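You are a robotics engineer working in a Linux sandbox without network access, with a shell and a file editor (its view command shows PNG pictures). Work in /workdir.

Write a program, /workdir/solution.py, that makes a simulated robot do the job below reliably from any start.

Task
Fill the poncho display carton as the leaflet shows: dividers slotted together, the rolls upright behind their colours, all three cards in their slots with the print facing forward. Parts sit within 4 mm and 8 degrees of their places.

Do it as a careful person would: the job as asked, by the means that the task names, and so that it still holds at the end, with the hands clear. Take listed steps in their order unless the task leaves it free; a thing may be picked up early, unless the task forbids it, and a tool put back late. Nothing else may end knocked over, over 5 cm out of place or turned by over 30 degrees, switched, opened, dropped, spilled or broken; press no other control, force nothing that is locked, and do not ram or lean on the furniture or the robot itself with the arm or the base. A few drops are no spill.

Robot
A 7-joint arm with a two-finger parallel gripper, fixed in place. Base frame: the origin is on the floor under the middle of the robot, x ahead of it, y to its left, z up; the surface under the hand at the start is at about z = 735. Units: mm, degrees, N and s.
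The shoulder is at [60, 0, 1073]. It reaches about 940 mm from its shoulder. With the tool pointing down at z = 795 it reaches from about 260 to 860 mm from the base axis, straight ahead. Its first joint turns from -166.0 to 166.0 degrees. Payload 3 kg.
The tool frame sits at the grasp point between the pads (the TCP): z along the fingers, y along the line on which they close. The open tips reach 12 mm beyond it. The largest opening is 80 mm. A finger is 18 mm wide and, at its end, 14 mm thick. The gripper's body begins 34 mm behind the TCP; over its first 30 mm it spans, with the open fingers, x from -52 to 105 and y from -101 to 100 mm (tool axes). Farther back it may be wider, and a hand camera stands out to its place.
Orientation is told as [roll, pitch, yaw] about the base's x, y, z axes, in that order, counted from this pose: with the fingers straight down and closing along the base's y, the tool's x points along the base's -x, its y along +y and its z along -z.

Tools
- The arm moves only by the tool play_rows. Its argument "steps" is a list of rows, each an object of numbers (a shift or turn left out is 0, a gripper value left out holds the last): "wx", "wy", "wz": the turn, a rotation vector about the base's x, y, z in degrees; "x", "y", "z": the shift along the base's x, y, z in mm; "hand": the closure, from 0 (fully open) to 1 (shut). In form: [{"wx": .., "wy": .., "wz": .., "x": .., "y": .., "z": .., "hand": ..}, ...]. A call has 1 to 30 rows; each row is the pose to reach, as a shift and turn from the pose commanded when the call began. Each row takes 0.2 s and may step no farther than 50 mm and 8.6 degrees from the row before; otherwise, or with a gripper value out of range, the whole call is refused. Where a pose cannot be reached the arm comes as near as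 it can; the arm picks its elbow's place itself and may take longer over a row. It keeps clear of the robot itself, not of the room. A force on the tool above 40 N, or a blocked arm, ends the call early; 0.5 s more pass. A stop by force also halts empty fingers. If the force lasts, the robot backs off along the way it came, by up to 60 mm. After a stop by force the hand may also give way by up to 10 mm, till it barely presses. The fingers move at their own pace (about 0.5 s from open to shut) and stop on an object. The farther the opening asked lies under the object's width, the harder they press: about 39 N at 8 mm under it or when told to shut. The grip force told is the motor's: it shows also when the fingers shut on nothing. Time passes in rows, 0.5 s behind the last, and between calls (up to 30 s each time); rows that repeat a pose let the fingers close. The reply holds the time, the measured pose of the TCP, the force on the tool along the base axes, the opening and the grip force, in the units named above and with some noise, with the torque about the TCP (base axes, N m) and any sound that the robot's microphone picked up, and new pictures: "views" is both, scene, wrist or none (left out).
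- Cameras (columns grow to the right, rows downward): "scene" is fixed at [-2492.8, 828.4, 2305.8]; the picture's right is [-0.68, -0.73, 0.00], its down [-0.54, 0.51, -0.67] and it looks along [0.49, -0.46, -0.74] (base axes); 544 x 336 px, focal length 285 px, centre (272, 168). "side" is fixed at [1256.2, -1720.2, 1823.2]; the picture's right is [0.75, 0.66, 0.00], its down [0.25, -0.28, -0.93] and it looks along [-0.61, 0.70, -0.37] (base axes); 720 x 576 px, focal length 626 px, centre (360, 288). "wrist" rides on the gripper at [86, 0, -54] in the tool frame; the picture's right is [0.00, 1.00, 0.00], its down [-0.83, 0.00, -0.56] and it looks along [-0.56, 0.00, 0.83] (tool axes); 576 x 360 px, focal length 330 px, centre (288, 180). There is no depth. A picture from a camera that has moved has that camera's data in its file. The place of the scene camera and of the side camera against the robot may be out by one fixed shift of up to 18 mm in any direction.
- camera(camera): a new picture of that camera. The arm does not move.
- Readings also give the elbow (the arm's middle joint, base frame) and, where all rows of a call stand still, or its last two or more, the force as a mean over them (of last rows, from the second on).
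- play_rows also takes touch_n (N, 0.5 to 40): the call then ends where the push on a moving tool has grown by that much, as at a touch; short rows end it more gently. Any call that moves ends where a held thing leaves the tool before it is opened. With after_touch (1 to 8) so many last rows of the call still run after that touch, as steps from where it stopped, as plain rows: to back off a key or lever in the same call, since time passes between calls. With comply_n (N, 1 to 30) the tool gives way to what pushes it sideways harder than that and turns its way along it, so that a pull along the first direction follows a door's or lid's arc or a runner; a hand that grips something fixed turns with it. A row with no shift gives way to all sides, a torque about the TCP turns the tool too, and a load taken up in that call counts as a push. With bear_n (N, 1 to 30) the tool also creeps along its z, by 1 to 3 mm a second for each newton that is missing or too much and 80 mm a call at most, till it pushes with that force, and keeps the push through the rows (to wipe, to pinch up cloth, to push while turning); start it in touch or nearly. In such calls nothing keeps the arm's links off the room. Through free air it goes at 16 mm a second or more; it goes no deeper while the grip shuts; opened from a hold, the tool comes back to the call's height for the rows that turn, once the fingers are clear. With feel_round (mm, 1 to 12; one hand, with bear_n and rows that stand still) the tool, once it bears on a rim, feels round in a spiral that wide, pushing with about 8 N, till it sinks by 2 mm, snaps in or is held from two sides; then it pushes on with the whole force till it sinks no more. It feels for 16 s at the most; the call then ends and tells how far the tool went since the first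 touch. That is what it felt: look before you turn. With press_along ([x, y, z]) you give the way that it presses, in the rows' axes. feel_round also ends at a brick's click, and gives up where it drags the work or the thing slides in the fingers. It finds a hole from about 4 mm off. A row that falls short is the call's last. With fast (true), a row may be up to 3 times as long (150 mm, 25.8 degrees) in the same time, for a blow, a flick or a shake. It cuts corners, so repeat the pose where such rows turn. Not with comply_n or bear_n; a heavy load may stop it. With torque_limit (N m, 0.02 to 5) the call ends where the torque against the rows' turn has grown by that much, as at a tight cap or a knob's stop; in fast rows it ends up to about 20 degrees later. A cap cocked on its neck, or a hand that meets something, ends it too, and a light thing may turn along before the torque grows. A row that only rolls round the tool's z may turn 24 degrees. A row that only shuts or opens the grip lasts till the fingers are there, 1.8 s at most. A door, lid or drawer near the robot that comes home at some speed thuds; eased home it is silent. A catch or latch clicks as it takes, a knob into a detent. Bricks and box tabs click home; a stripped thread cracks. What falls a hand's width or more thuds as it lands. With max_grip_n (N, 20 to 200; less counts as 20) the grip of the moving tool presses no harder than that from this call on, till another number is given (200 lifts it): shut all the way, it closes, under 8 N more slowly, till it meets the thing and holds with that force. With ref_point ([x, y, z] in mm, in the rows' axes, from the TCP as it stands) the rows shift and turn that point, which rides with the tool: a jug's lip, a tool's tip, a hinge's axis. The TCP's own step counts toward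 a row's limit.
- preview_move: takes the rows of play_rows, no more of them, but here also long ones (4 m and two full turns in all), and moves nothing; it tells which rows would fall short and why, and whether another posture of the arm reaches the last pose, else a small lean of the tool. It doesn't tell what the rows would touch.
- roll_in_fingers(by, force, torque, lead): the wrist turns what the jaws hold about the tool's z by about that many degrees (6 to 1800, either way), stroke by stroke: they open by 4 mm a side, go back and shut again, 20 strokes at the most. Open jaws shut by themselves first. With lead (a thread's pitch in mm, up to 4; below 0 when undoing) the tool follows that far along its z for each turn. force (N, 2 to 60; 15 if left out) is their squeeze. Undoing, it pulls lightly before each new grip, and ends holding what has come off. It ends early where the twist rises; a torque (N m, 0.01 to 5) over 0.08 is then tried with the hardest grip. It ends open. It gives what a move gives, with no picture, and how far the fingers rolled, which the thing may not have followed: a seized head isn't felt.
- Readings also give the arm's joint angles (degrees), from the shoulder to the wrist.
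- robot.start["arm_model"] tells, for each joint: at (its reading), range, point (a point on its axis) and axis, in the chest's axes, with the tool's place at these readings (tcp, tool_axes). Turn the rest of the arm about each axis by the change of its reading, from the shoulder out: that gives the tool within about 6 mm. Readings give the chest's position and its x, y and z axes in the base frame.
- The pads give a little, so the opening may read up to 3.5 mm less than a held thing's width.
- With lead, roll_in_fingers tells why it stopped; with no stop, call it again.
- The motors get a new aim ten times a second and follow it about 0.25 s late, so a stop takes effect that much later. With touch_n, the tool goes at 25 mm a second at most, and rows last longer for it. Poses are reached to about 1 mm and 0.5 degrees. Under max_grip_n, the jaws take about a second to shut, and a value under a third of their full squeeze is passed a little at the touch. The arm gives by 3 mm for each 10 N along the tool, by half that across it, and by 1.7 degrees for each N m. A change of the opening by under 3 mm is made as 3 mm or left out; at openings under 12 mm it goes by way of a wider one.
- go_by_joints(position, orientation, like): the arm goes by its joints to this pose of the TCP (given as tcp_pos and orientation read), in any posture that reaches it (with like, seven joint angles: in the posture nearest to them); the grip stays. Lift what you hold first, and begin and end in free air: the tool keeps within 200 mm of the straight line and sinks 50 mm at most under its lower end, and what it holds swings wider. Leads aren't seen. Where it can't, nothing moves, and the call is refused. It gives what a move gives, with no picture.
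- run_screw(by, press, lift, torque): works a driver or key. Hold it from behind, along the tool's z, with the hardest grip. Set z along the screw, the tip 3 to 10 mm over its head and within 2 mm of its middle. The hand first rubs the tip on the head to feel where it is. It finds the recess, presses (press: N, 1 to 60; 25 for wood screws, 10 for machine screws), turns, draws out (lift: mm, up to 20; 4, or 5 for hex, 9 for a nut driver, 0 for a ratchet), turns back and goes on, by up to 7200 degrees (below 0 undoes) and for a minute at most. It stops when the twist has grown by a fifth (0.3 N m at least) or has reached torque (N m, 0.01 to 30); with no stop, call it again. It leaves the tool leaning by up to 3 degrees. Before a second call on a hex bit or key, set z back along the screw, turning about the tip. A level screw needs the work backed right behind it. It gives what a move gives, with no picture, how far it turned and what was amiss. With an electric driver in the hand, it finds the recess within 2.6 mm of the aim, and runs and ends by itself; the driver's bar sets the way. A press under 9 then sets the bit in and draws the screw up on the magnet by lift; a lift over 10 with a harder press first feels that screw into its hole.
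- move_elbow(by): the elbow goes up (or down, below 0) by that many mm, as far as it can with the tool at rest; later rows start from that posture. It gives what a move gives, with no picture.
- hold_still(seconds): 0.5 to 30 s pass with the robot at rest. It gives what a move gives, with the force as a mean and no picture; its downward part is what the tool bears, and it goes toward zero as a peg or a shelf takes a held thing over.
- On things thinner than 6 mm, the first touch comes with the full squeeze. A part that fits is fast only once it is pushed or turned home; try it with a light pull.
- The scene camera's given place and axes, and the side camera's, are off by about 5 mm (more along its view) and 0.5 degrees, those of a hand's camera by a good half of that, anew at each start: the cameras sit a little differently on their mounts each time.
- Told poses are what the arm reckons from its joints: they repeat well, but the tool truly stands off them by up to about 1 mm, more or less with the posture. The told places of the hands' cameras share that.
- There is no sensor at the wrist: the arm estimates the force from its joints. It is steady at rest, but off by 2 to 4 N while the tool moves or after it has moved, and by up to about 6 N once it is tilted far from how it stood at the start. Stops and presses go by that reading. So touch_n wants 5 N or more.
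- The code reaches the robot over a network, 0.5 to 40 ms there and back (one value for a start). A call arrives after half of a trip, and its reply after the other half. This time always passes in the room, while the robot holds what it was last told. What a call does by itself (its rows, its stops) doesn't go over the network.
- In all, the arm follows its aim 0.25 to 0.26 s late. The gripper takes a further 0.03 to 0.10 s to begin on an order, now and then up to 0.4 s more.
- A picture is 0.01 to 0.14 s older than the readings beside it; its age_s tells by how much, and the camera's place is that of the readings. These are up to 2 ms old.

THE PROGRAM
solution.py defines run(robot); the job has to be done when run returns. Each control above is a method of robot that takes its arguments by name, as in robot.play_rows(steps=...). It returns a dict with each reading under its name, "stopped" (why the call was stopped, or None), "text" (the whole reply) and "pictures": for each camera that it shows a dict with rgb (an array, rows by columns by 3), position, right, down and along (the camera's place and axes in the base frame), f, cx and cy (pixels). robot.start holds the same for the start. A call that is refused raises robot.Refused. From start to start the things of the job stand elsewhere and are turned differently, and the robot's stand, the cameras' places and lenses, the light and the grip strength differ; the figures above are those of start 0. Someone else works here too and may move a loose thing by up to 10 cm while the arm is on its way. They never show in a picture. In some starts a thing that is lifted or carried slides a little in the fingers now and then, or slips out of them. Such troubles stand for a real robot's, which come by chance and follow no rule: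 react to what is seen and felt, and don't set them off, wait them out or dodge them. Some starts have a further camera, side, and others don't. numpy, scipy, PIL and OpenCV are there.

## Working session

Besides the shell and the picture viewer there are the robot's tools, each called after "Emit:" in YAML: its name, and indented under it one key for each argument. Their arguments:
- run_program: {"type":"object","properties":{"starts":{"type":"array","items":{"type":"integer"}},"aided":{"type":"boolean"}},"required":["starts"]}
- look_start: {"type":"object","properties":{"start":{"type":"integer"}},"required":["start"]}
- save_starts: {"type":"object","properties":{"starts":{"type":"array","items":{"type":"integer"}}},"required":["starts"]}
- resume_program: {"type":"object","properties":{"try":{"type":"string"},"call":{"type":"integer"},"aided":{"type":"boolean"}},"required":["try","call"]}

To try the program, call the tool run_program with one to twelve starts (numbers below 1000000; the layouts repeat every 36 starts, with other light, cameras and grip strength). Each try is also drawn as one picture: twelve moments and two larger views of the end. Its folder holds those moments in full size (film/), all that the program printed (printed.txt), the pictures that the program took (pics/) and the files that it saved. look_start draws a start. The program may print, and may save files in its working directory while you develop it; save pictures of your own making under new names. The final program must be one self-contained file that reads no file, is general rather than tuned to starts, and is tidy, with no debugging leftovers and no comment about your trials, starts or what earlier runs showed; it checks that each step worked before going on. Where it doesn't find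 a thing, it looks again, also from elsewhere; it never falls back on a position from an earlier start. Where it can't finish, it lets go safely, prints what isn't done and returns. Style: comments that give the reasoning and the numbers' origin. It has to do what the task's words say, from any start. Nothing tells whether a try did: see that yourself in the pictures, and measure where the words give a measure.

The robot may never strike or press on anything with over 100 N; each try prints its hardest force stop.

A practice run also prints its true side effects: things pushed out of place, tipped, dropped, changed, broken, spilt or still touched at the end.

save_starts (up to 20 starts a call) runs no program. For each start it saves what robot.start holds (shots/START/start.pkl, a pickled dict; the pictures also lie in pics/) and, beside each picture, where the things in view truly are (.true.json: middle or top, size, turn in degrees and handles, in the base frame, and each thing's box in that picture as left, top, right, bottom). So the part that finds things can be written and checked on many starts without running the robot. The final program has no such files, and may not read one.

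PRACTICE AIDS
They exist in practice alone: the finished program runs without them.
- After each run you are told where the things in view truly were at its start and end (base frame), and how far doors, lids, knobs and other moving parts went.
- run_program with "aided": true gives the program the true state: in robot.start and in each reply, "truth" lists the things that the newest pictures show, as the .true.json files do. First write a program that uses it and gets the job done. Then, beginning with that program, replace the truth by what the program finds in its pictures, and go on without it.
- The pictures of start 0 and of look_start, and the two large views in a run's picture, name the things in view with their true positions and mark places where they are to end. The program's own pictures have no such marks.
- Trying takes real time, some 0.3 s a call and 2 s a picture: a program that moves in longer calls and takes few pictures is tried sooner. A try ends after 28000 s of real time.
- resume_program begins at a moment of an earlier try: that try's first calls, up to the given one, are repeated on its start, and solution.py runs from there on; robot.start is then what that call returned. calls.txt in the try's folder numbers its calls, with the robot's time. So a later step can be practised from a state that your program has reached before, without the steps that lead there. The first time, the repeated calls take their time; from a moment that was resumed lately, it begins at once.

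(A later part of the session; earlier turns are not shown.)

```bash
cd /workdir; cat src/a_base.py
```

```text
from collections import Counter, namedtuple
from contextlib import suppress
from functools import partial
from itertools import product
from operator import itemgetter

import cv2
import numpy as np
from scipy.optimize import least_squares
from scipy.spatial import cKDTree
from scipy.spatial.transform import Rotation

RIM = 63.0
TABLE_TO_MAT = 11.0
CAMERA_IN_TOOL = np.array([86.0, 0.0, -54.0])
CAMERA_TILT = 34.2
SHOULDER = np.array([60.0, 0.0, 1073.0])
WRIST_IN_TOOL = np.array([0.0, 0.0, -210.4])
STRETCH_LIMIT = 710.0
DOWN = np.diag([-1.0, 1.0, -1.0, 1.0])
first = itemgetter(0)


class Trouble(Exception):
    """A step did not work out; the text says which."""


class Lost(Trouble):
    """The held thing has left the fingers."""


class Stuck(Trouble):
    """Trying again would not help."""


# ---------------------------------------------------------------- geometry

def pose(x=0.0, y=0.0, z=0.0, rx=0.0, ry=0.0, rz=0.0):
    """A 4 x 4 pose: turned about x, y, z in that order (degrees), then shifted. Arrays give a stack."""
    values = np.stack(np.broadcast_arrays(x, y, z, rx, ry, rz), -1)
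    T = np.zeros((*values.shape[:-1], 4, 4))
    T[..., :3, :3] = Rotation.from_euler('xyz', values[..., 3:], degrees=True).as_matrix()
    T[..., :3, 3], T[..., 3, 3] = values[..., :3], 1.0
    return T


def apply(T, points):
    return np.asarray(points, float) @ T[:3, :3].T + T[:3, 3]


def inverse(T):
    return np.linalg.inv(T)


def unit(vector):
    return np.asarray(vector, float) / np.linalg.norm(vector)


def wrap(angle, middle=0.0):
    return (angle - middle + 180.0) % 360.0 - 180.0 + middle


def heading(T):
    return np.degrees(np.arctan2(T[1, 0], T[0, 0]))


def raised(T, by):
    return pose(z=by) @ T


def difference(start, goal):
    """The shift and the rotation vector (degrees) from one pose to another."""
    return goal[:3, 3] - start[:3, 3], Rotation.from_matrix(goal[:3, :3] @ start[:3, :3].T).as_rotvec(degrees=True)


def between(start, goal, part):
    shift, turn = difference(start, goal)
    T = pose(*(start[:3, 3] + part * shift))
    T[:3, :3] = Rotation.from_rotvec(part * turn, degrees=True).as_matrix() @ start[:3, :3]
    return T


def nearest_on_path(path, T):
    options = []
    for start, goal in zip(path, path[1:]):
        way = goal[:3, 3] - start[:3, 3]
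        options.append(between(start, goal, np.clip(way @ (T - start)[:3, 3] / (way @ way + 1e-9), 0, 1)))
    return min(options, key=lambda option: np.linalg.norm((option - T)[:3, 3]))


# ---------------------------------------------------------------- the arm

def wrist_of(tool):
    """How far the arm has to stretch for a tool pose, and the angles of the last two joints there."""
    x, y, z = (SHOULDER - tool[:3, 3]) @ tool[:3, :3] - WRIST_IN_TOOL
    aside = np.hypot(x, y) - 88.0
    stretch = np.hypot(aside, z)
    at_wrist = np.arccos(np.clip((392.8 ** 2 - 326.6 ** 2 + stretch ** 2) / (2 * 392.8 * stretch), -1, 1))
    return stretch, np.degrees(np.arctan2(aside, -z) - at_wrist) - 12.0, wrap(-np.degrees(np.arctan2(y, x)), -45.0)


def reachable(tool):
    stretch, sixth, seventh = wrist_of(tool)
    off_base = np.hypot(*apply(tool, WRIST_IN_TOOL)[:2]) > 240.0
    return off_base and 230.0 <= stretch <= STRETCH_LIMIT and -27.0 <= sixth <= 170.0 and -203.0 <= seventh <= 115.0


def within_reach(tool):
    """The pose, drawn toward the shoulder on its level as far as it takes to reach it."""
    inward = unit([*(SHOULDER - tool[:3, 3])[:2], 0.0])
    for distance in range(0, 200, 5):
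        nearer = pose(*(distance * inward)) @ tool
        if wrist_of(nearer)[0] <= STRETCH_LIMIT:
            break
    return nearer


def dipped(tool):
    """The pose for a move by the joints, which is often refused to a hand that points ahead."""
    lean = np.degrees(np.arccos(np.clip(-tool[2, 2], -1, 1)))
    turned = tool.copy()
    if lean > 48:
        turn = (lean - 30) * unit(np.cross(tool[:3, 2], (0, 0, -1)))
        turned[:3, :3] = Rotation.from_rotvec(turn, degrees=True).as_matrix() @ tool[:3, :3]
    return turned


def hand_boxes(opening):
    """The half of the hand on its +y side, as boxes in the tool frame (two corners of each)."""
    pad = opening / 2
    return np.array([((-9, pad, -8), (9, pad + 15, 12)), ((-11, pad, -34), (11, pad + 24, -8)),
                     ((-52, 0, -120), (33, 101, -34)), ((33, 0, -120), (105, 50, -38)),
                     ((-55, 0, -270), (55, 55, -120))])


def hand_corners(tool, opening):
    half = np.array([corner for box in hand_boxes(opening) for corner in product(*box.T)])
    return apply(tool, np.vstack([half, half * (1, -1, 1)]))


def room_for(tool, opening, points):
    """The least distance from the hand to some points."""
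    seen = apply(inverse(tool), points)
    seen[:, 1] = np.abs(seen[:, 1])
    return min(np.linalg.norm(np.maximum(low - seen, seen - high).clip(0), axis=1).min()
               for low, high in hand_boxes(opening))


class Arm:
    """Moves the tool to poses given in the base frame and takes the wrist camera's pictures."""

    def __init__(self, robot):
        self.robot = robot
        self.mount = np.eye(4)
        self.held_width = None
        self.note(robot.start)
        self.aim = self.tool

    def note(self, reply):
        self.reply = reply
        self.tool = pose(*reply['tcp_pos'], *reply['orientation']) @ DOWN
        self.opening = reply['gripper_width']
        self.stopped = reply.get('stopped')

    def check_hold(self):
        left = 'left the tool' in (self.stopped or '')
        if left:
            self.aim = self.tool
        if self.held_width is not None and (left or self.opening < 0.3 * self.held_width):
            self.held_width = None
            raise Lost('it slipped out of the fingers')

    def move(self, *path, step=40.0, opening=None, rest=0, **options):
        """Go through the poses in straight lines. False if the robot stopped on the way."""
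        poses, last = [], self.aim
        for goal in path:
            shift, turn = difference(last, goal)
            count = int(max(np.linalg.norm(shift) / step, np.linalg.norm(turn) / 7.0)) + 1
            poses += [between(last, goal, part) for part in np.arange(1, count + 1) / count]
            last = goal
        poses += [last] * rest
        for index in range(0, len(poses), 30):
            batch, rows = poses[index:index + 30], []
            for T in batch:
                values = np.concatenate(difference(self.aim, T)).tolist()
                rows.append(dict(zip(('x', 'y', 'z', 'wx', 'wy', 'wz'), values)))
                if opening is not None:
                    rows[-1]['hand'] = max(0.0, 1.0 - opening / 80.0)
            self.note(self.robot.play_rows(steps=rows, **options))
            self.aim = nearest_on_path([self.aim] + batch, self.tool) if self.stopped else batch[-1]
            if not self.stopped and np.linalg.norm((self.tool - self.aim)[:3, 3]) > 10.0:
                self.aim, self.stopped = self.tool, 'short of its aim'
            self.check_hold()
            if self.stopped:
                return False
        return True

    def swing(self, goal):
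        """Go by the joints, through free air, into the posture with the elbow upright."""
        wrist = apply(goal, WRIST_IN_TOOL) - SHOULDER
        like = [np.degrees(np.arctan2(wrist[1], wrist[0])), 20, 0, 110, 0, 55, wrist_of(goal)[2]]
        turn = Rotation.from_matrix((goal @ DOWN)[:3, :3]).as_euler('xyz', degrees=True)
        try:
            self.note(self.robot.go_by_joints(position=goal[:3, 3].tolist(), orientation=turn.tolist(),
                                              like=[float(angle) for angle in like]))
        except self.robot.Refused:
            log('REFUSED')
            long_way = abs(like[6] - wrist_of(self.aim)[2]) > 180
            return self.move(between(self.aim, goal, 0.5) @ pose(rz=180 * long_way), goal)
        self.aim = self.tool if self.stopped else goal
        self.check_hold()
        return not self.stopped

    def bear_down(self, shift):
        """Go sideways by a little while pressing down."""
        self.note(self.robot.play_rows(steps=[{'x': float(shift[0]), 'y': float(shift[1])}] * 2,
                                       bear_n=8, press_along=[0, 0, -1]))
        self.aim = self.tool
        self.check_hold()

    def set_jaws(self, opening, squeeze=200):
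        """Open or shut at rest; such a row lasts until the fingers are there."""
        self.held_width = None
        if abs(self.opening - opening) > 1.0:
            self.move(rest=1, opening=opening, max_grip_n=squeeze)

    def grasp(self, width, squeeze):
        """Shut the jaws; True if they hold something of that width."""
        self.set_jaws(0, squeeze)
        if max(1.0, width - 4.0) < self.opening < width + 2.0:
            self.held_width = self.opening
        return self.held_width is not None

    def view(self):
        return View(self.reply['pictures']['wrist'], self.tool, self.mount)

    def look(self):
        self.move(rest=2, views='wrist')
        return self.view()


# ---------------------------------------------------------------- pictures

class View:
    """One wrist picture, with the camera's pose in the base frame."""

    def __init__(self, picture, tool, mount):
        self.rgb = np.asarray(picture['rgb'], np.float32)
        self.focal = picture['f']
        self.centre = np.array([picture['cx'], picture['cy']]) - 0.5
        axes = np.array([picture['right'], picture['down'], picture['along']]).T
        self.told = pose(*apply(tool, CAMERA_IN_TOOL))
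        self.told[:3, :3] = Rotation.from_matrix(axes).as_matrix()
        self.camera = self.told @ mount

    def project(self, points, camera=None):
        seen = apply(inverse(self.camera if camera is None else camera), points)
        return self.centre + self.focal * seen[..., :2] / np.maximum(seen[..., 2:], 1.0)

    def colours(self, points):
        """The colours at a grid of points; NaN outside the picture."""
        pixels = self.project(points).astype(np.float32)
        flat = pixels.reshape(-1, pixels.shape[-2], 2)
        found = cv2.remap(self.rgb, flat[..., 0], flat[..., 1], cv2.INTER_LINEAR,
                          borderMode=cv2.BORDER_CONSTANT, borderValue=(np.nan,) * 3)
        return found.reshape(*pixels.shape[:-1], 3)

    def plan(self, frame, half_x, half_y, pitch):
        """The picture as a map of the frame's x-y plane: rows along x, columns along y."""
        x, y = (np.arange(-round(half / pitch), round(half / pitch) + 1) * pitch for half in (half_x, half_y))
        grid = np.stack([*np.meshgrid(x, y, indexing='ij'), np.zeros((len(x), len(y)))], -1)
        return self.colours(apply(frame, grid)), x, y

    def on_level(self, pixel, z):
        """Where the ray through a pixel meets the level z."""
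        ray = self.camera[:3, :3] @ [*((np.asarray(pixel) - self.centre) / self.focal), 1.0]
        return self.camera[:3, 3] + ray * (z - self.camera[2, 3]) / ray[2]


def looking_at(target, yaw, distance, pitch=0.0):
    """The tool pose that has the target in the middle of the wrist picture."""
    tool = pose(rz=yaw) @ pose(ry=pitch) @ DOWN
    tilt = np.radians(CAMERA_TILT)
    spot = CAMERA_IN_TOOL + distance * np.array([-np.sin(tilt), 0.0, np.cos(tilt)])
    tool[:3, 3] = target - tool[:3, :3] @ spot
    return tool


def shifted(image, rows, columns):
    """image[r + rows, c + columns] at each place r, c; 0 beyond the border."""
    move = np.float32([[1, 0, -columns], [0, 1, -rows]])
    return cv2.warpAffine(image, move, image.shape[1::-1])


def fall_along(view, frame, spots, across, along, channel, search):
    """Where one colour channel falls most steeply across a line, near each of the spots.

    Gives the offsets along `across` (mm) and the falls (log ratio), 0 where none is seen.
    """
    offsets = np.arange(-search - 1.5, search + 1.55, 0.1)
    grid = (spots[:, None, None] + np.linspace(-1, 1, 7)[:, None, None] * along + offsets[:, None] * across)
    level = view.colours(apply(frame, grid))[..., channel].mean(1)
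    whole = np.isfinite(level).all(1)
    level = np.nan_to_num(level)
    slope = -np.gradient(cv2.GaussianBlur(level, (0, 1), 4.0, borderType=cv2.BORDER_REPLICATE), axis=1)
    best = 15 + slope[:, 15:-15].argmax(1)
    index = np.arange(len(spots))
    fall = np.log((level[index, best - 12] + 10) / (level[index, best + 12] + 10))
    inside = (best > 15) & (best < len(offsets) - 16)
    return offsets[best], np.where(whole & inside, fall, 0.0)


# ---------------------------------------------------------------- the carton

RED, GREEN, BLUE = 0, 1, 2
WHITE_EDGE = 82.0
LINER_EDGE = 111.3
Edge = namedtuple('Edge', 'spots across channel')
RIM_EDGES = ([Edge([(side * WHITE_EDGE, v, RIM) for v in range(-105, 106, 10)], (side, 0, 0), BLUE) for side in (-1, 1)]
             + [Edge([(u, side * LINER_EDGE, RIM) for u in (-70, -60, -50, -40, -13, -4, 4, 13, 40, 50, 60, 70)],
                     (0, side, 0), RED) for side in (-1, 1)])
MAT_EDGES = [Edge([(-181.5, v, 0) for v in range(10, 401, 15)], (1, 0, 0), RED),
             Edge([(u, 415.0, 0) for u in range(-170, 101, 15)], (0, -1, 0), RED)]


def spot_carton(view, rim_z):
    """The best match of the rim's pattern in a picture: its score and the carton frame."""
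    middle = view.on_level(view.centre, rim_z)
    best, pitch = (0.0, None), 2.0
    for yaw in range(0, 180, 2):
        frame = pose(*middle, rz=yaw)
        colours, x, y = view.plan(frame, 400, 400, pitch)
        level = np.log(colours + 10)
        blue, green = level[..., BLUE].copy(), level[..., GREEN] - level[..., RED]
        score = np.inf
        for side in (-1, 1):
            white = np.clip(np.nan_to_num(blue - shifted(blue, 2 * side, 0)), -0.5, 0.5)
            white = cv2.dilate(cv2.blur(white, (105, 1)), np.ones((3, 1)))
            liner = np.clip(np.nan_to_num(green - shifted(green, 0, -2 * side)), -0.5, 0.5)
            liner = cv2.dilate(cv2.blur(liner, (1, 71)), np.ones((1, 3)))
            score = np.minimum(score, np.minimum(shifted(white, side * (WHITE_EDGE - 2) / pitch, 0),
                                                 shifted(liner, 0, side * (LINER_EDGE + 2) / pitch)))
        row, column = np.unravel_index(score.argmax(), score.shape)
        if score[row, column] > best[0]:
            carton = frame @ pose(x[row], y[column], -RIM)
            facing_away = carton[:2, 0] @ carton[:2, 3] > 0
            best = score[row, column], carton if facing_away else carton @ pose(rz=180)
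    return best


def edge_marks(view, frame, edges, search):
    """Pixels seen on the edges, each with its edge's point and direction."""
    marks = []
    for spots, across, channel in edges:
        spots, across = np.array(spots, float), np.array(across)
        along = np.abs(across[[1, 0, 2]])
        offset, fall = fall_along(view, frame, spots, across, 4.0 * along, channel, search)
        pixels = view.project(apply(frame, spots + offset[:, None] * across))
        marks += [(*pixel, *spot, *along) for pixel, spot in zip(pixels[fall > 0.25], spots[fall > 0.25])]
    return np.array(marks).reshape(-1, 8)


def mark_errors(view, camera, frame, marks):
    """How many pixels each mark lies beside its edge."""
    start = view.project(apply(frame, marks[:, 2:5]), camera)
    way = view.project(apply(frame, marks[:, 2:5] + marks[:, 5:]), camera) - start
    off = marks[:, :2] - start
    return (way[:, 0] * off[:, 1] - way[:, 1] * off[:, 0]) / np.linalg.norm(way, axis=1)


def fit_edges(view, frame, edges, searches, free_height=False):
    """The frame whose edges fit one picture, and how many marks agree with it.

    The count is that of the edges along x or of those along y, whichever is less.
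    """
    for search in searches:
        marks = edge_marks(view, frame, edges, search)
        if len(marks) < 12:
            return frame, 0

        def moved(p):
            return frame @ pose(p[0], p[1], p[3] * free_height, rz=p[2])

        fit = least_squares(lambda p: np.r_[mark_errors(view, view.camera, moved(p), marks), 0.02 * p],
                            np.zeros(4), loss='soft_l1', f_scale=0.3)
        frame = moved(fit.x)
    return frame, int(marks[np.abs(fit.fun[:-4]) < 0.8, 5:7].sum(0).min())


def fit_mount(views, cartons):
    """The camera's true place on its mount and the carton frame, from several views of the rim."""
    marks = [edge_marks(view, carton, RIM_EDGES, 1.5) for view, carton in zip(views, cartons)]

    def unpack(p):
        return pose(*p[:6]), cartons[0] @ pose(*p[6:9], rz=p[9])

    def errors(p):
        mount, carton = unpack(p)
        return np.concatenate([mark_errors(view, view.told @ mount, carton, seen)
                               for view, seen in zip(views, marks)])

    fit = least_squares(errors, np.zeros(10), loss='soft_l1', f_scale=0.3)
    fit = least_squares(errors, fit.x, loss='cauchy', f_scale=0.4)
    return *unpack(fit.x), np.median(np.abs(fit.fun))
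```

```bash
cd /workdir; cat src/b_find.py src/b2_fallen.py
```

```text
# ---------------------------------------------------------------- rolls

ROLL_RADIUS, ROLL_HEIGHT, CAP_HEIGHT = 23.0, 100.0, 97.8
HUES = {'yellow': (47, 17), 'red': (357, 20), 'blue': (220, 30), 'green': (125, 45)}
Roll = namedtuple('Roll', 'colour place tint')


def colour_name(rgb):
    hue = cv2.cvtColor(np.float32([[rgb]]), cv2.COLOR_RGB2HSV)[0, 0, 0]
    return next((name for name, (middle, spread) in HUES.items() if abs(wrap(hue - middle)) < spread), None)


def tint_of(rgb):
    """A colour without its brightness."""
    level = rgb.mean(-1, keepdims=True)
    return (rgb - level) / (level + 3)


def find_rolls(view, ground, half_x, half_y):
    """The rolls that stand upright on the ground frame's x-y plane, told by their black caps."""
    frame = ground @ pose(z=CAP_HEIGHT)
    colours, x, y = view.plan(frame, half_x + 14, half_y + 14, 1.0)
    chroma = np.nan_to_num(np.ptp(colours, axis=2))
    angles = np.radians(np.arange(0, 360, 30))
    circle = np.c_[np.cos(angles), np.sin(angles)]
    ring = np.sort([shifted(chroma, *(10.0 * way)) for way in circle], axis=0)[2]
    score = cv2.blur((ring - cv2.blur(chroma, (5, 5))) / (ring + 30), (3, 3))
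    rolls = []
    while score.max() > 0.3:
        row, column = np.unravel_index(score.argmax(), score.shape)
        cv2.circle(score, (int(column), int(row)), 15, 0, -1)
        middle = np.array([x[row], y[column], 0.0])
        spokes = np.c_[circle, np.zeros(len(circle))]
        round_cap = np.nan_to_num(view.colours(apply(frame, middle + 10.0 * spokes)))
        names = [colour_name(rgb) for rgb in round_cap]
        colour = max(HUES, key=names.count)
        if names.count(colour) < 10:
            continue
        radii = np.arange(1.5, 10.5, 0.1)
        for _ in range(2):
            level = np.nan_to_num(view.colours(apply(frame, middle + spokes[:, None] * radii[:, None])).max(2))
            half = (level[:, :5].mean(1) + level[:, -5:].mean(1)) / 2
            edge = radii[0] + 0.1 * (level < half[:, None]).sum(1)
            middle = middle + 2 * (edge[:, None] * spokes).mean(0)
        dark = level[:, 0].mean() < 0.7 * np.median(level[:, -1])
        if dark and 4.2 < edge.mean() < 7.5 and edge.std() < 1.0:
            rolls.append(Roll(colour, apply(ground, middle), np.median(tint_of(round_cap), 0)))
    return rolls


def roll_shows(view, roll):
    """Whether the cap and the colour round it lie where they should; this also works at a flat angle."""
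    sideways = 11.0 * unit(np.cross(roll.place - view.camera[:3, 3], (0, 0, 1)))
    cap, *beside = np.nan_to_num(view.colours(roll.place + [0, 0, CAP_HEIGHT] + np.outer((0, -1, 1), sideways)))
    return all(colour_name(rgb) == roll.colour and np.ptp(cap) < 0.5 * np.ptp(rgb) for rgb in beside)


# ---------------------------------------------------------------- dividers and cards

THICKNESS = 3.0


def outline_score(view, foot, sheet, shifts, gap, leaning=True):
    """How clearly the ends and the top edge of an upright sheet show, for each shift (x, y, 0) of it.

    The sheet stands along the frame's y with its foot's middle at the origin, and is seen from -x.
    Colours are compared `gap` mm to either side of each edge. With `leaning`, the shift along x
    is that of the top alone.
    """
    def contrast(points, across):
        share = np.ones_like(points)
        if leaning:
            share[:, 0] = points[:, 2] / sheet.height
        spots = shifts[..., None, :] * share + points
        inner, outer = (np.log(view.colours(apply(foot, spots + way * gap * np.array(across))) + 10)
                        for way in (-1, 1))
        return np.nan_to_num(np.abs(inner - outer).max(-1)).clip(0, 0.6).mean(-1)

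    heights = (6.0, 26.0) if sheet.tab < sheet.length else (sheet.height - 22, sheet.height - 3)
    score = 1.0
    for side in (-1, 1):
        end, corner = side * sheet.tab / 2, side * sheet.length / 2
        score = score * contrast(np.linspace(*((-THICKNESS / 2, end, z) for z in heights), 8), (0, side, 0))
        score = score * contrast(np.linspace(*((THICKNESS / 2, part * corner, sheet.height)
                                               for part in (0.4, 0.9)), 8), (1, 0, 0))
    return score ** 0.25


def shift_grid(half_x, half_y, pitch):
    x, y = (np.arange(-half, half + pitch / 2, pitch) for half in (half_x, half_y))
    return np.stack([*np.meshgrid(x, y, indexing='ij'), np.zeros((len(x), len(y)))], -1)


def peak(grid, score):
    """The middle of the highest hill of a score over a grid, and its height."""
    top = np.unravel_index(score.argmax(), score.shape)
    weight = np.maximum(score - 0.8 * score[top], 0) * (np.linalg.norm(grid - grid[top], axis=-1) < 3.0) + 1e-12
    return (grid * weight[..., None]).sum((0, 1)) / weight.sum(), score[top]


# ---------------------------------------------------------------- things that have fallen
# A guess is a frame in the thing's middle, with y along its length; for a sheet, x is its normal.

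def look_up(view, image, middles, axes, points):
    """The image's values at points given along each guess's axes; NaN outside the picture."""
    turn = view.camera[:3, :3].astype(np.float32)
    seen = np.float32(points) @ (np.float32(axes) @ turn) + np.float32(middles - view.camera[:3, 3])[:, None] @ turn
    pixels = seen[..., :2] * (view.focal / np.maximum(seen[..., 2:], 1)) + view.centre
    return cv2.remap(image, np.float32(pixels), None, cv2.INTER_LINEAR,
                     borderMode=cv2.BORDER_CONSTANT, borderValue=(np.nan,) * 4)


def scatter(rng, places, length, width):
    """Guesses in the mat frame at places on its plan: flat, steep, sloping or on end, on whatever may bear them."""
    count = len(places)
    lean = rng.choice((0, 0, 45, 90, 90, 135), count) + rng.normal(0, 14, count)
    slope = rng.normal(0, rng.choice((4, 20), count)) + 90 * (rng.random(count) < 0.06)
    turn = rng.choice((0, 180), count) + rng.normal(0, rng.choice((5, 90), count))
    guesses = pose(*places.T, rx=slope, rz=turn) @ pose(ry=lean)
    guesses[:, 2, 3] = np.abs(guesses[:, 2, 1:3]) @ (length, width) / 2 + rng.choice((0, 0, 0, 10, 10, 10, 62, 62, 100), count)
    return guesses


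def vary(rng, guesses, amounts):
    """The guesses, moved at random: most along their length and about it, which shows least."""
    steps = rng.normal(size=(len(guesses), 6)) * (0.6, 1.2, 0.6, 0.5, 1.5, 0.5)
    return guesses @ pose(*(steps.T * amounts))


def climb(rng, score, guesses, gaps):
    """Breed the best guesses, judged ever more finely; gives the winner and its score."""
    def rate(guesses, gap):
        return np.concatenate([score(guesses[index:index + 5000], gap) for index in range(0, len(guesses), 5000)])

    for stage, gap in enumerate(gaps):
        guesses = guesses[np.argsort(-rate(guesses, gap))]
        niches = np.round(guesses[:, :3, 1:] * (2, 2, 1 / 15)).astype(int)
        guesses = guesses[np.sort(np.unique(niches, axis=0, return_index=True)[1])[:max(20, 2500 >> stage)]]
        for _ in range(5 + 2 * stage):
            trials = vary(rng, np.repeat(guesses, 16, 0), np.tile(np.linspace(0, gap, 16), len(guesses)))
            scores = rate(trials, gap).reshape(-1, 16)
            guesses = trials[16 * np.arange(len(guesses)) + scores.argmax(1)]
    return guesses[scores.max(1).argmax()], scores.max()


def likeness(view, tint):
    """How well each pixel's tint agrees, from 0 to 1."""
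    off = np.linalg.norm(tint_of(view.rgb) - tint, axis=2) / max(np.linalg.norm(tint), 0.3)
    return np.float32(2.4 - 4 * off).clip(0, 1)


def sheet_score(views, sheet, tints, panels):
    images = []
    for view in views:
        unexplained = np.ones(view.rgb.shape[:2], np.uint8)
        cv2.polylines(unexplained, np.int32(np.round(view.project(panels))), True, 0)
        images.append(np.dstack([np.log(view.rgb[..., (RED, BLUE)] + 10), cv2.distanceTransform(unexplained, cv2.DIST_L2, 3).clip(0, 50),
                                 np.max([likeness(view, tint) for tint in tints], 0)]))
    half = np.array([sheet.length, sheet.height]) / 2
    face = np.array([(x * sheet.tab / 2, y * half[1], 0) for x in (-0.8, -0.4, 0, 0.4, 0.8) for y in (-0.6, 0, 0.6)])

    def score(guesses, gap):
        middles, axes = guesses[:, :3, 3], guesses[:, :3, [1, 2, 0]].transpose(0, 2, 1)
        count = 4 if gap > 6 else 8
        spread = (np.arange(count) + 0.5) / count * 2 - 1
        total = 1.0
        for out, way in ((1, -1), (1, 1), (0, -1), (0, 1)):
            along, outward, length = axes[:, 1 - out], way * axes[:, out], half[1 - out]
            centres = middles + half[out] * outward
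            if sheet.tab < sheet.length and (out, way) == (1, -1):
                length = sheet.tab / 2
            elif sheet.tab < sheet.length and out == 0:
                centres, length = centres + 15 * along, length - 15
            points = [(length * part, step, 0) for step in (-gap, gap) for part in spread]
            found, weights = 0.0, 0.7
            for view, image in zip(views, images):
                across = np.cross(along, view.camera[:3, 3] - centres)
                across /= np.linalg.norm(across, axis=1, keepdims=True)
                opening, thick = (across * outward).sum(1), THICKNESS * np.abs((across * axes[:, 2]).sum(1))
                across *= np.sign(opening)[:, None]
                inner, outer = np.split(look_up(view, image, centres + across * thick[:, None] / 2,
                                                np.stack([along, across, outward], 1), points), 2, 1)
                fresh = ((inner[..., 2] + outer[..., 2] - 2 * gap - 2) / 3).clip(0.35, 1)
                edge = fresh * inner[..., 3] * (np.abs(inner - outer)[..., :2].mean(-1) / 0.2).clip(0, 1)
                weight = ((np.abs(opening) * half[out] + thick) / (3 * gap + 4)).clip(0, 1)
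                found = found + weight * np.nan_to_num(edge).mean(1)
                weights = weights + weight * np.isfinite(edge).mean(1)
            total = total * (0.1 + found / weights)
        alike = np.stack([look_up(view, image, middles, axes, face)[..., 3] for view, image in zip(views, images)])
        alike = np.nansum(alike, (0, 2)) / (np.isfinite(alike).sum((0, 2)) + 1)
        return total ** 0.25 * np.minimum(alike / 0.7, 1) ** 2
    return score


def right_way_round(views, sheet, middle):
    """Of the four ways in which a sheet fits its outline, the foot frame whose holes and print are seen best."""
    def evidence(foot, view):
        sight = unit(apply(inverse(foot), view.camera[:3, 3]) - (0, 0, sheet.height / 2))[0]
        plain = np.median(np.log(view.colours(apply(foot, patch(sheet.tab / 2 - 4, 6, sheet.height - 4))) + 10), 0)

        def oddness(points):
            return np.abs(np.log(view.colours(apply(foot, points)) + 10) - plain).mean(1).clip(0, 0.5).mean()

        holes = oddness(sheet.holes) if len(sheet.holes) else 0.0
        ink = oddness(sheet.ink) - 0.06 if len(sheet.ink) and sight < 0 else 0.0
        return np.nan_to_num(sight ** 2 * (holes + ink))

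    feet = [middle @ pose(rx=over, rz=turn) @ pose(z=-sheet.height / 2) for over in (0, 180) for turn in (0, 180)]
    log('WAYS', np.array([sum(evidence(foot, view) for view in views) for foot in feet]))
    return max(feet, key=lambda foot: sum(evidence(foot, view) for view in views))


def roll_patches(gap):
    """Patches of points (along, across, toward the camera) on a roll and round it, each with the share of colour due."""
    def skin(heights, inset=gap):
        return [(z - 50, (ROLL_RADIUS - inset) * np.sin(angle), (ROLL_RADIUS - inset) * np.cos(angle))
                for z in heights for angle in np.radians((-80, -40, 0, 40, 80))]

    round_it = [(z - 50, side * (ROLL_RADIUS + gap), 0) for z in (10, 68, 80) for side in (-1, 1)]
    ends = [(-50 - gap, 0, 23 + gap), (-50 - gap, 0, -23 - gap), (50 + gap, 0, 0)]
    return skin((1 + gap, 18 - gap)), skin((59 + gap, 87 - gap)), skin((19 + gap, 57 - gap), 0), round_it + ends


def roll_score(views, tint, known):
    masks = []
    for view in views:
        mask = likeness(view, tint)
        for outline in known:
            cv2.fillConvexPoly(mask, cv2.convexHull(np.int32(np.round(view.project(outline)))), np.nan)
        masks.append(mask)

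    def score(guesses, gap):
        patches = roll_patches(gap)
        member = np.repeat(np.eye(4), [len(patch) for patch in patches], 0)
        middles, along = guesses[:, :3, 3], guesses[:, :3, 1]
        right, seen = 0.0, 4.0
        for view, mask in zip(views, masks):
            across = np.cross(view.camera[:3, 3] - middles, along)
            across /= np.linalg.norm(across, axis=1, keepdims=True)
            found = look_up(view, mask, middles, np.stack([along, across, np.cross(along, across)], 1), np.vstack(patches))
            right = right + np.nan_to_num(np.abs(found - member[:, 2:].sum(1))) @ member
            seen = seen + np.isfinite(found) @ member
        return (right / seen).prod(1)
    return score
```

```bash
cd /workdir; sed -n 1,300p src/c_job.py
```

```text
# ---------------------------------------------------------------- the job

def patch(half, low, high, middles=(0,), pitch=3.0):
    """A grid of points in a sheet's plane: from low to high, and `half` to each side of the middles."""
    return np.array([(0, middle + y, z) for middle in middles for y in np.linspace(-half, half, int(2 * half / pitch) + 1)
                     for z in np.linspace(low, high, int((high - low) / pitch) + 1)])


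Sheet = namedtuple('Sheet', 'name length height tab depths stand rail seat holes ink')
LONG, SHORT = (221, 120, patch(1.5, 32, 52, (-53, 0, 53), 1.5)), (154, 140, patch(1.5, 4, 24, (-26.5, 26.5), 1.5))
DIVIDERS = [Sheet(name, length, 56, length, (20, 14), pose(-155 + 43.1 * k, 275), rail, pose(u, v, 4, rz=turn), holes, ())
            for k, (name, (length, rail, holes), u, v, turn) in enumerate((
                ('back long divider', LONG, 26.5, 0, 0), ('front long divider', LONG, -26.5, 0, 0),
                ('left short divider', SHORT, 0, 53, -90), ('middle short divider', SHORT, 0, 0, -90),
                ('right short divider', SHORT, 0, -53, -90)))]
CARDS = [Sheet('header card', 220, 122, 160, (24, 18, 12), pose(116, 275), 120, pose(84, 0, 33),
               patch(10, 5, 25, (-95, 95)), patch(25, 85, 105)),
         Sheet('ONE SIZE card', 52, 66, 52, (8,), pose(69, 220), 40, pose(-84, -55, 33), (), patch(9, 42, 57)),
         Sheet('NEW card', 52, 66, 52, (8,), pose(69, 330), 40, pose(-84, 55, 33), (), patch(18, 42, 57))]
Cell = namedtuple('Cell', 'name colour place')
CELLS = [Cell(f'{row} {colour} roll', colour, (u, v, 4.0))
         for colour, v in zip(HUES, (79.5, 26.5, -26.5, -79.5))
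         for row, u in (('back', 53.0), ('middle', 0.0), ('front', -53.0))]
ROLL_GRIP = 78.0
ROLL_OUTLINE = np.array([(radius * np.cos(angle), radius * np.sin(angle), z)
                         for radius, z in (*((23, z) for z in (0, 15, 30, 45, 60, 74, 87)), (15, 96), (5, 100))
                         for angle in np.radians(np.arange(0, 360, 15))])
RIM_OUTLINE = np.array([(u, side * 115, RIM) for side in (-1, 1) for u in range(-90, 91, 10)]
                       + [(side * 90, v, RIM) for side in (-1, 1) for v in range(-110, 111, 10)])
LEAFLET = np.array([(167 + 0.58 * z, v, z) for v in range(-210, 211, 15) for z in range(0, 200, 15)])
SCOOPS = ((0, 16), (0, 26), (15, 16), (15, 26), (15, 50), (15, 80), (30, 26), (30, 50), (30, 80),
          (45, 30), (45, 42), (45, 54), (55, 36), (55, 56))
TRAVEL = 230.0
RAIL = 12.0
LANE = 180.0
FRONT_RAIL, BOARD_FRONT, BOARD_SIDE, TABLE_FRONT = -163.0, -185.0, 421.0, -225.0


def edge_of(sheet, height):
    return np.linspace((0, -sheet.length / 2, height), (0, sheet.length / 2, height), 23)


def face_of(sheet):
    face = patch(sheet.length / 2, 0, sheet.height, pitch=4)
    return face[(np.abs(face[:, 1]) <= sheet.tab / 2) | (face[:, 2] >= 30)]


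def sides_of(sheet):
    """A frame in the middle of each edge, with z pointing outward, and the edge's length."""
    shoulder = 30 * (sheet.tab < sheet.length)
    return [(pose(z=sheet.height), sheet.length), (pose(rx=180), sheet.tab),
            *((pose(0, way * sheet.length / 2, (sheet.height + shoulder) / 2, rx=-90 * way), sheet.height - shoulder)
              for way in (-1, 1))]


def heights_over(sheet, foot, points):
    """How high the points within a lying sheet's outline stand over its underside."""
    x, y, z = apply(inverse(foot), points).T
    inside = (np.abs(y) < sheet.length / 2 - 3) & (np.abs(z - sheet.height / 2) < sheet.height / 2 - 3)
    return x[inside] * np.sign(foot[2, 0]) + THICKNESS / 2


def bite(sheet, grip):
    """The share of a pad's face that lies on the sheet."""
    _, y, z = apply(grip @ pose(rz=90), patch(9, -8, 12, pitch=2)).T
    return np.mean((np.abs(y) < np.where(z > 30, sheet.length, sheet.tab) / 2) & (z > 0) & (z < sheet.height))


def ways_to_stand(sheet):
    """The ways in which a sheet can go into its stand, with the regrips that each leaves to do."""
    for quarters, turn in product((0, 1, -1, 2), (0, 180)):
        foot = (pose(z=(sheet.length if quarters % 2 else sheet.height) / 2, rx=90 * quarters, rz=turn)
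                @ pose(z=-sheet.height / 2))
        yield max(abs(quarters), turn > 0 and 'card' in sheet.name), foot


def spare_stand(sheet):
    """The empty stand with the most room round it."""
    return DIVIDERS[0 if sheet is DIVIDERS[0] else 1].stand


def regrips_left(sheet, foot):
    """How many regrips a sheet needs, given its foot frame against a stand; 3 if it isn't in that stand."""
    for regrips, standing in ways_to_stand(sheet):
        due, seen = (apply(frame, (0, 0, sheet.height / 2)) for frame in (standing, foot))
        if np.all(np.abs(seen - due) < (4 + due[2] / 12, 24, 5)) and np.all((foot * standing).sum(0)[:3] > 0.96):
            return regrips
    return 3


def scoop(foot, grip, face, wedge, opening):
    """The tool poses and openings that lead to a grip on a sheet whose underside is hard to get at.

    The hand comes in steeper than the sheet by the wedge angle. The lower finger passes under the near
    edge and swings it up about the far one until the sheet lies along the fingers. The jaws close as fast
    as the edge rises and pinch it while it is still askew, before it can slide off the finger.
    Each stage is the tool's pose, the opening there, and whether the jaws are to pinch.
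    """
    seen = apply(inverse(grip), face)
    near, far = seen[np.abs(seen[:, 0]) < 11, 2].min(), seen[:, 2].max()
    up = np.sign((foot @ grip)[2, 1])
    for part in np.linspace(0, 1, 7):
        swung, askew = wedge * part, wedge * (1 - part)
        pinched = THICKNESS + (12 - near) * np.tan(np.radians(askew))
        width = min(opening - 2 * (far - near) * np.sin(np.radians(swung)), opening * (1 - part))
        width = max(width, pinched) if part else opening
        aside = up * (width - (THICKNESS if part else 12)) / 2 * (wedge > 0)
        yield (foot @ grip @ pose(z=far, rx=up * swung) @ pose(z=near - far, rx=up * askew) @ pose(0, aside, -near),
               width, width <= max(pinched, 12))


def pushing_hands():
    """Poses of the shut hand that push along x with a fingertip's lowest edge at the origin; each with its ease."""
    for aside, ahead, yaw in product((0, -10, 10, -20, 20, -35, 35), (0, 15, 30), (0, 90, 180, 270)):
        front, flank = (14, 9) if yaw % 180 else (9, 14)
        yield (1 - (abs(aside) + ahead) / 200,
               pose(rx=aside, ry=ahead) @ pose(-front, np.sign(aside) * flank, 12, rz=yaw) @ DOWN)


class Job:
    def __init__(self, robot):
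        self.arm = Arm(robot)
        self.carton = None
        self.mat = None
        self.rolls = []
        self.fallen = []
        self.tints = {}
        self.rng = np.random.default_rng(0)
        self.mishaps = 0
        self.put_back = None
        self.tried = []
        self.done = []
        self.travel = TRAVEL

    # ------------------------------------------------------------ getting about

    def at_travel_height(self, tool):
        """The pose lifted for travel."""
        return within_reach(raised(dipped(tool), max(0.0, self.carton[2, 3] + self.travel - tool[2, 3])))

    def approachable(self, tool):
        """Whether the arm can come down to a pose from travel height without its last joint running out."""
        high = self.at_travel_height(tool)
        (*_, before), (*_, after) = wrist_of(high), wrist_of(tool)
        return reachable(high) and reachable(raised(tool, 40)) and abs(after - before) < 90 and -195 < after < 108

    def move(self, *path, **options):
        if not self.arm.move(*path, **options):
            raise Trouble(f'the arm was {self.arm.stopped}')

    def go(self, tool):
        """Up, across and down to a pose in free air."""
        arm = self.arm
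        if arm.aim[2, 3] < self.carton[2, 3] + self.travel - 15:
            self.move(self.at_travel_height(arm.aim))
        high = self.at_travel_height(tool)
        if not arm.swing(high):
            raise Trouble(f'the arm was {arm.stopped}')
        if tool[2, 3] < high[2, 3] - 1:
            self.move(tool, touch_n=15)

    def look_at(self, frame, point, yaw, distance, pitch=0.0):
        self.go(looking_at(apply(frame, point), heading(frame) + yaw, distance, pitch))
        return self.arm.look()

    def roll_outlines(self, but=None):
        places = ([roll.place for roll in self.rolls if roll is not but]
                  + [apply(self.carton, cell.place) for cell in CELLS if cell.name in self.done])
        return ([place + ROLL_OUTLINE for place in places]
                + [apply(foot, ROLL_OUTLINE) for foot in self.fallen if foot is not but])

    def obstacles(self, but=None):
        return np.vstack([apply(self.mat, LEAFLET), apply(self.carton, RIM_OUTLINE), *self.roll_outlines(but)])

    def panels(self, but=None):
        """The carton's walls, the stands' rails and the sheets, each as foot frame, length and height."""
        panels = ([(self.carton @ pose(u), 230, RIM) for u in (-90, -79, 79, 90)]
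                  + [(self.carton @ pose(0, v, rz=90), 180, RIM) for v in (-113, 113)]
                  + [(self.mat @ pose(BOARD_FRONT, z=-TABLE_TO_MAT), 2 * BOARD_SIDE, TABLE_TO_MAT),
                     (self.mat @ pose(TABLE_FRONT, z=-TABLE_TO_MAT - 30), 1000, 30)])
        for sheet in DIVIDERS + CARDS:
            panels += [(self.mat @ sheet.stand @ pose(u), sheet.rail, RAIL) for u in (-8, 8)]
            if sheet is not but:
                foot = self.carton @ sheet.seat if sheet.name in self.done else self.mat @ sheet.stand
                panels.append((foot, sheet.length, sheet.height))
        return panels

    def clutter(self, but=None):
        """Points on all that a hand may meet when it comes in low."""
        return np.vstack([self.obstacles(but), *(apply(foot, patch(length / 2, height % 11, height, pitch=11))
                                                 for foot, length, height in self.panels(but))])

    def room(self, tool, opening, clutter):
        """How far the hand stays from the clutter, the board and the table; 0 out of reach."""
        u, v, z = apply(inverse(self.mat), hand_corners(tool, opening)).T
        off_board = np.max([z, BOARD_FRONT - u, np.abs(v) - BOARD_SIDE], 0)
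        off_ground = np.minimum(off_board, np.maximum(z + TABLE_TO_MAT, TABLE_FRONT - u)).min()
        return min(off_ground, room_for(tool, opening, clutter)) if off_ground > 0 and reachable(tool) else 0.0

    def free_spot(self, footprint, grip, opening, but=None):
        """A frame on the mat, near the robot, with room for a held thing and for the hand."""
        clutter = self.clutter(but)
        on_plan = cKDTree(clutter[:, :2])
        places = [(u, v, turn) for u in range(-145, 110, 25) for v in range(-375, 200, 25) for turn in range(-180, 180, 30)]
        for u, v, turn in sorted(places, key=lambda p: np.linalg.norm(apply(self.mat, (*p[:2], 0))) + abs(p[2])):
            spot, on_mat = self.mat @ pose(u, v, rz=turn), apply(pose(u, v, rz=turn), footprint)
            if (-175 < on_mat[:, 0].min() and on_mat[:, 0].max() < 130 and on_mat[:, 1].min() > -400
                    and on_plan.query(apply(spot, footprint)[:, :2])[0].min() > 24
                    and self.room(spot @ grip, opening, clutter) > 6 and self.approachable(spot @ grip)):
                return spot
        raise Trouble('there is no room on the mat')

    def let_go(self, opening):
        self.arm.set_jaws(opening)
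        self.move(within_reach(raised(self.arm.aim, 40)), step=12)
        self.travel = TRAVEL

    # ------------------------------------------------------------ the carton and the mat

    def find_carton(self):
        arm, rim_z = self.arm, 735.0 + TABLE_TO_MAT + RIM
        azimuth = np.degrees(np.arctan2(arm.tool[1, 3], arm.tool[0, 3]))
        for turn in (0, 30, -30, 60, -60, None):
            view = arm.look()
            carton, agree = fit_edges(view, spot_carton(view, rim_z)[1], RIM_EDGES, (5.0, 2.0), True)
            log('spot', agree)
            if agree >= 16:
                self.carton = carton
                return
            if turn is not None:
                arm.swing(looking_at(apply(pose(rz=azimuth + turn), [610, 0, rim_z]), azimuth + turn, 460, 10))
        raise Trouble('the carton was not found')

    def calibrate(self):
        for _ in range(3):
            self.find_carton()
            views, cartons = [], []
            for point, yaw, distance, pitch in (((0, 0), -60, 280, 0), ((0, 90), 0, 300, 0), ((0, -90), 0, 300, 0),
                                                ((-110, 0), 90, 300, 0), ((50, 0), 90, 300, 0), ((0, 0), 90, 270, 30),
                                                ((0, 0), 180, 280, 0), ((0, 0), 180, 260, 20)):
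                view = self.look_at(self.carton, (*point, RIM), yaw, distance, pitch)
                carton, agree = fit_edges(view, self.carton, RIM_EDGES, (8.0, 3.0, 1.5), True)
                if agree >= 12:
                    views.append(view)
                    cartons.append(carton)
            if len(views) >= 6:
                mount, carton, error = fit_mount(views, cartons)
                log('cal', len(views), error, mount[:3, 3], carton[:3, 3], heading(carton))
                if error < 0.4:
                    self.arm.mount, self.carton = mount, carton
                    return
        raise Trouble('the views of the carton do not agree')

    def follow_carton(self, view, guess):
        carton, agree = fit_edges(view, guess, RIM_EDGES, (4.0, 1.5))
        log('track', agree, (inverse(self.carton) @ carton)[:2, 3], heading(inverse(self.carton) @ carton))
        if agree >= 8:
            self.carton = carton
        return agree >= 8

    def check_carton(self, yaw):
        for _ in range(2):
            for distance, pitch in ((300, 0), (400, 25)):
                if self.follow_carton(self.look_at(self.carton, (0, 0, RIM), yaw, distance, pitch), self.carton):
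                    return
            for side in (0, 60, -60):
                view = self.look_at(self.carton, (0, side, RIM), yaw, 450, 25)
                if self.follow_carton(view, spot_carton(view, self.carton[2, 3] + RIM)[1]):
                    log('CARTON MOVED')
                    break
        raise Trouble('the carton was not found')

    def find_mat(self, guess):
        """Measure the mat by its front and left edges; gives the picture, which shows the stands."""
        waiting = [sheet for sheet in DIVIDERS + CARDS if sheet.name not in self.done]
        grid = shift_grid(120, 120, 2.0)

        def match(view, mat):
            shift, clarity = peak(grid, sum(outline_score(view, mat @ sheet.stand, sheet, grid, 2.0, False)
                                            for sheet in waiting))
            return clarity, mat @ pose(*shift)

        self.arm.set_jaws(80)
        for pitch in (0, 10, 20):
            view = self.look_at(guess, (-50, 275, 56), 0, 335, pitch / 2)
            mat, agree = fit_edges(view, guess, MAT_EDGES, (12.0, 2.0))
            log('rack', (inverse(guess) @ mat)[:3, 3], agree)
            if agree >= 10:
                self.mat = mat
                return view
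            view = self.look_at(guess, (-40, 275, 56), 0, 450, pitch)
            guess = max((match(view, guess @ pose(rz=turn)) for turn in range(-20, 21, 2)), key=first)[1]
        raise Trouble('the stands were not found')

    def learn_tints(self, view):
        def tint(sheet):
            face = patch(0.4 * sheet.length, 0.6 * sheet.height, 0.9 * sheet.height)
            return np.nanmedian(tint_of(view.colours(apply(self.mat @ sheet.stand, face))), 0)
```

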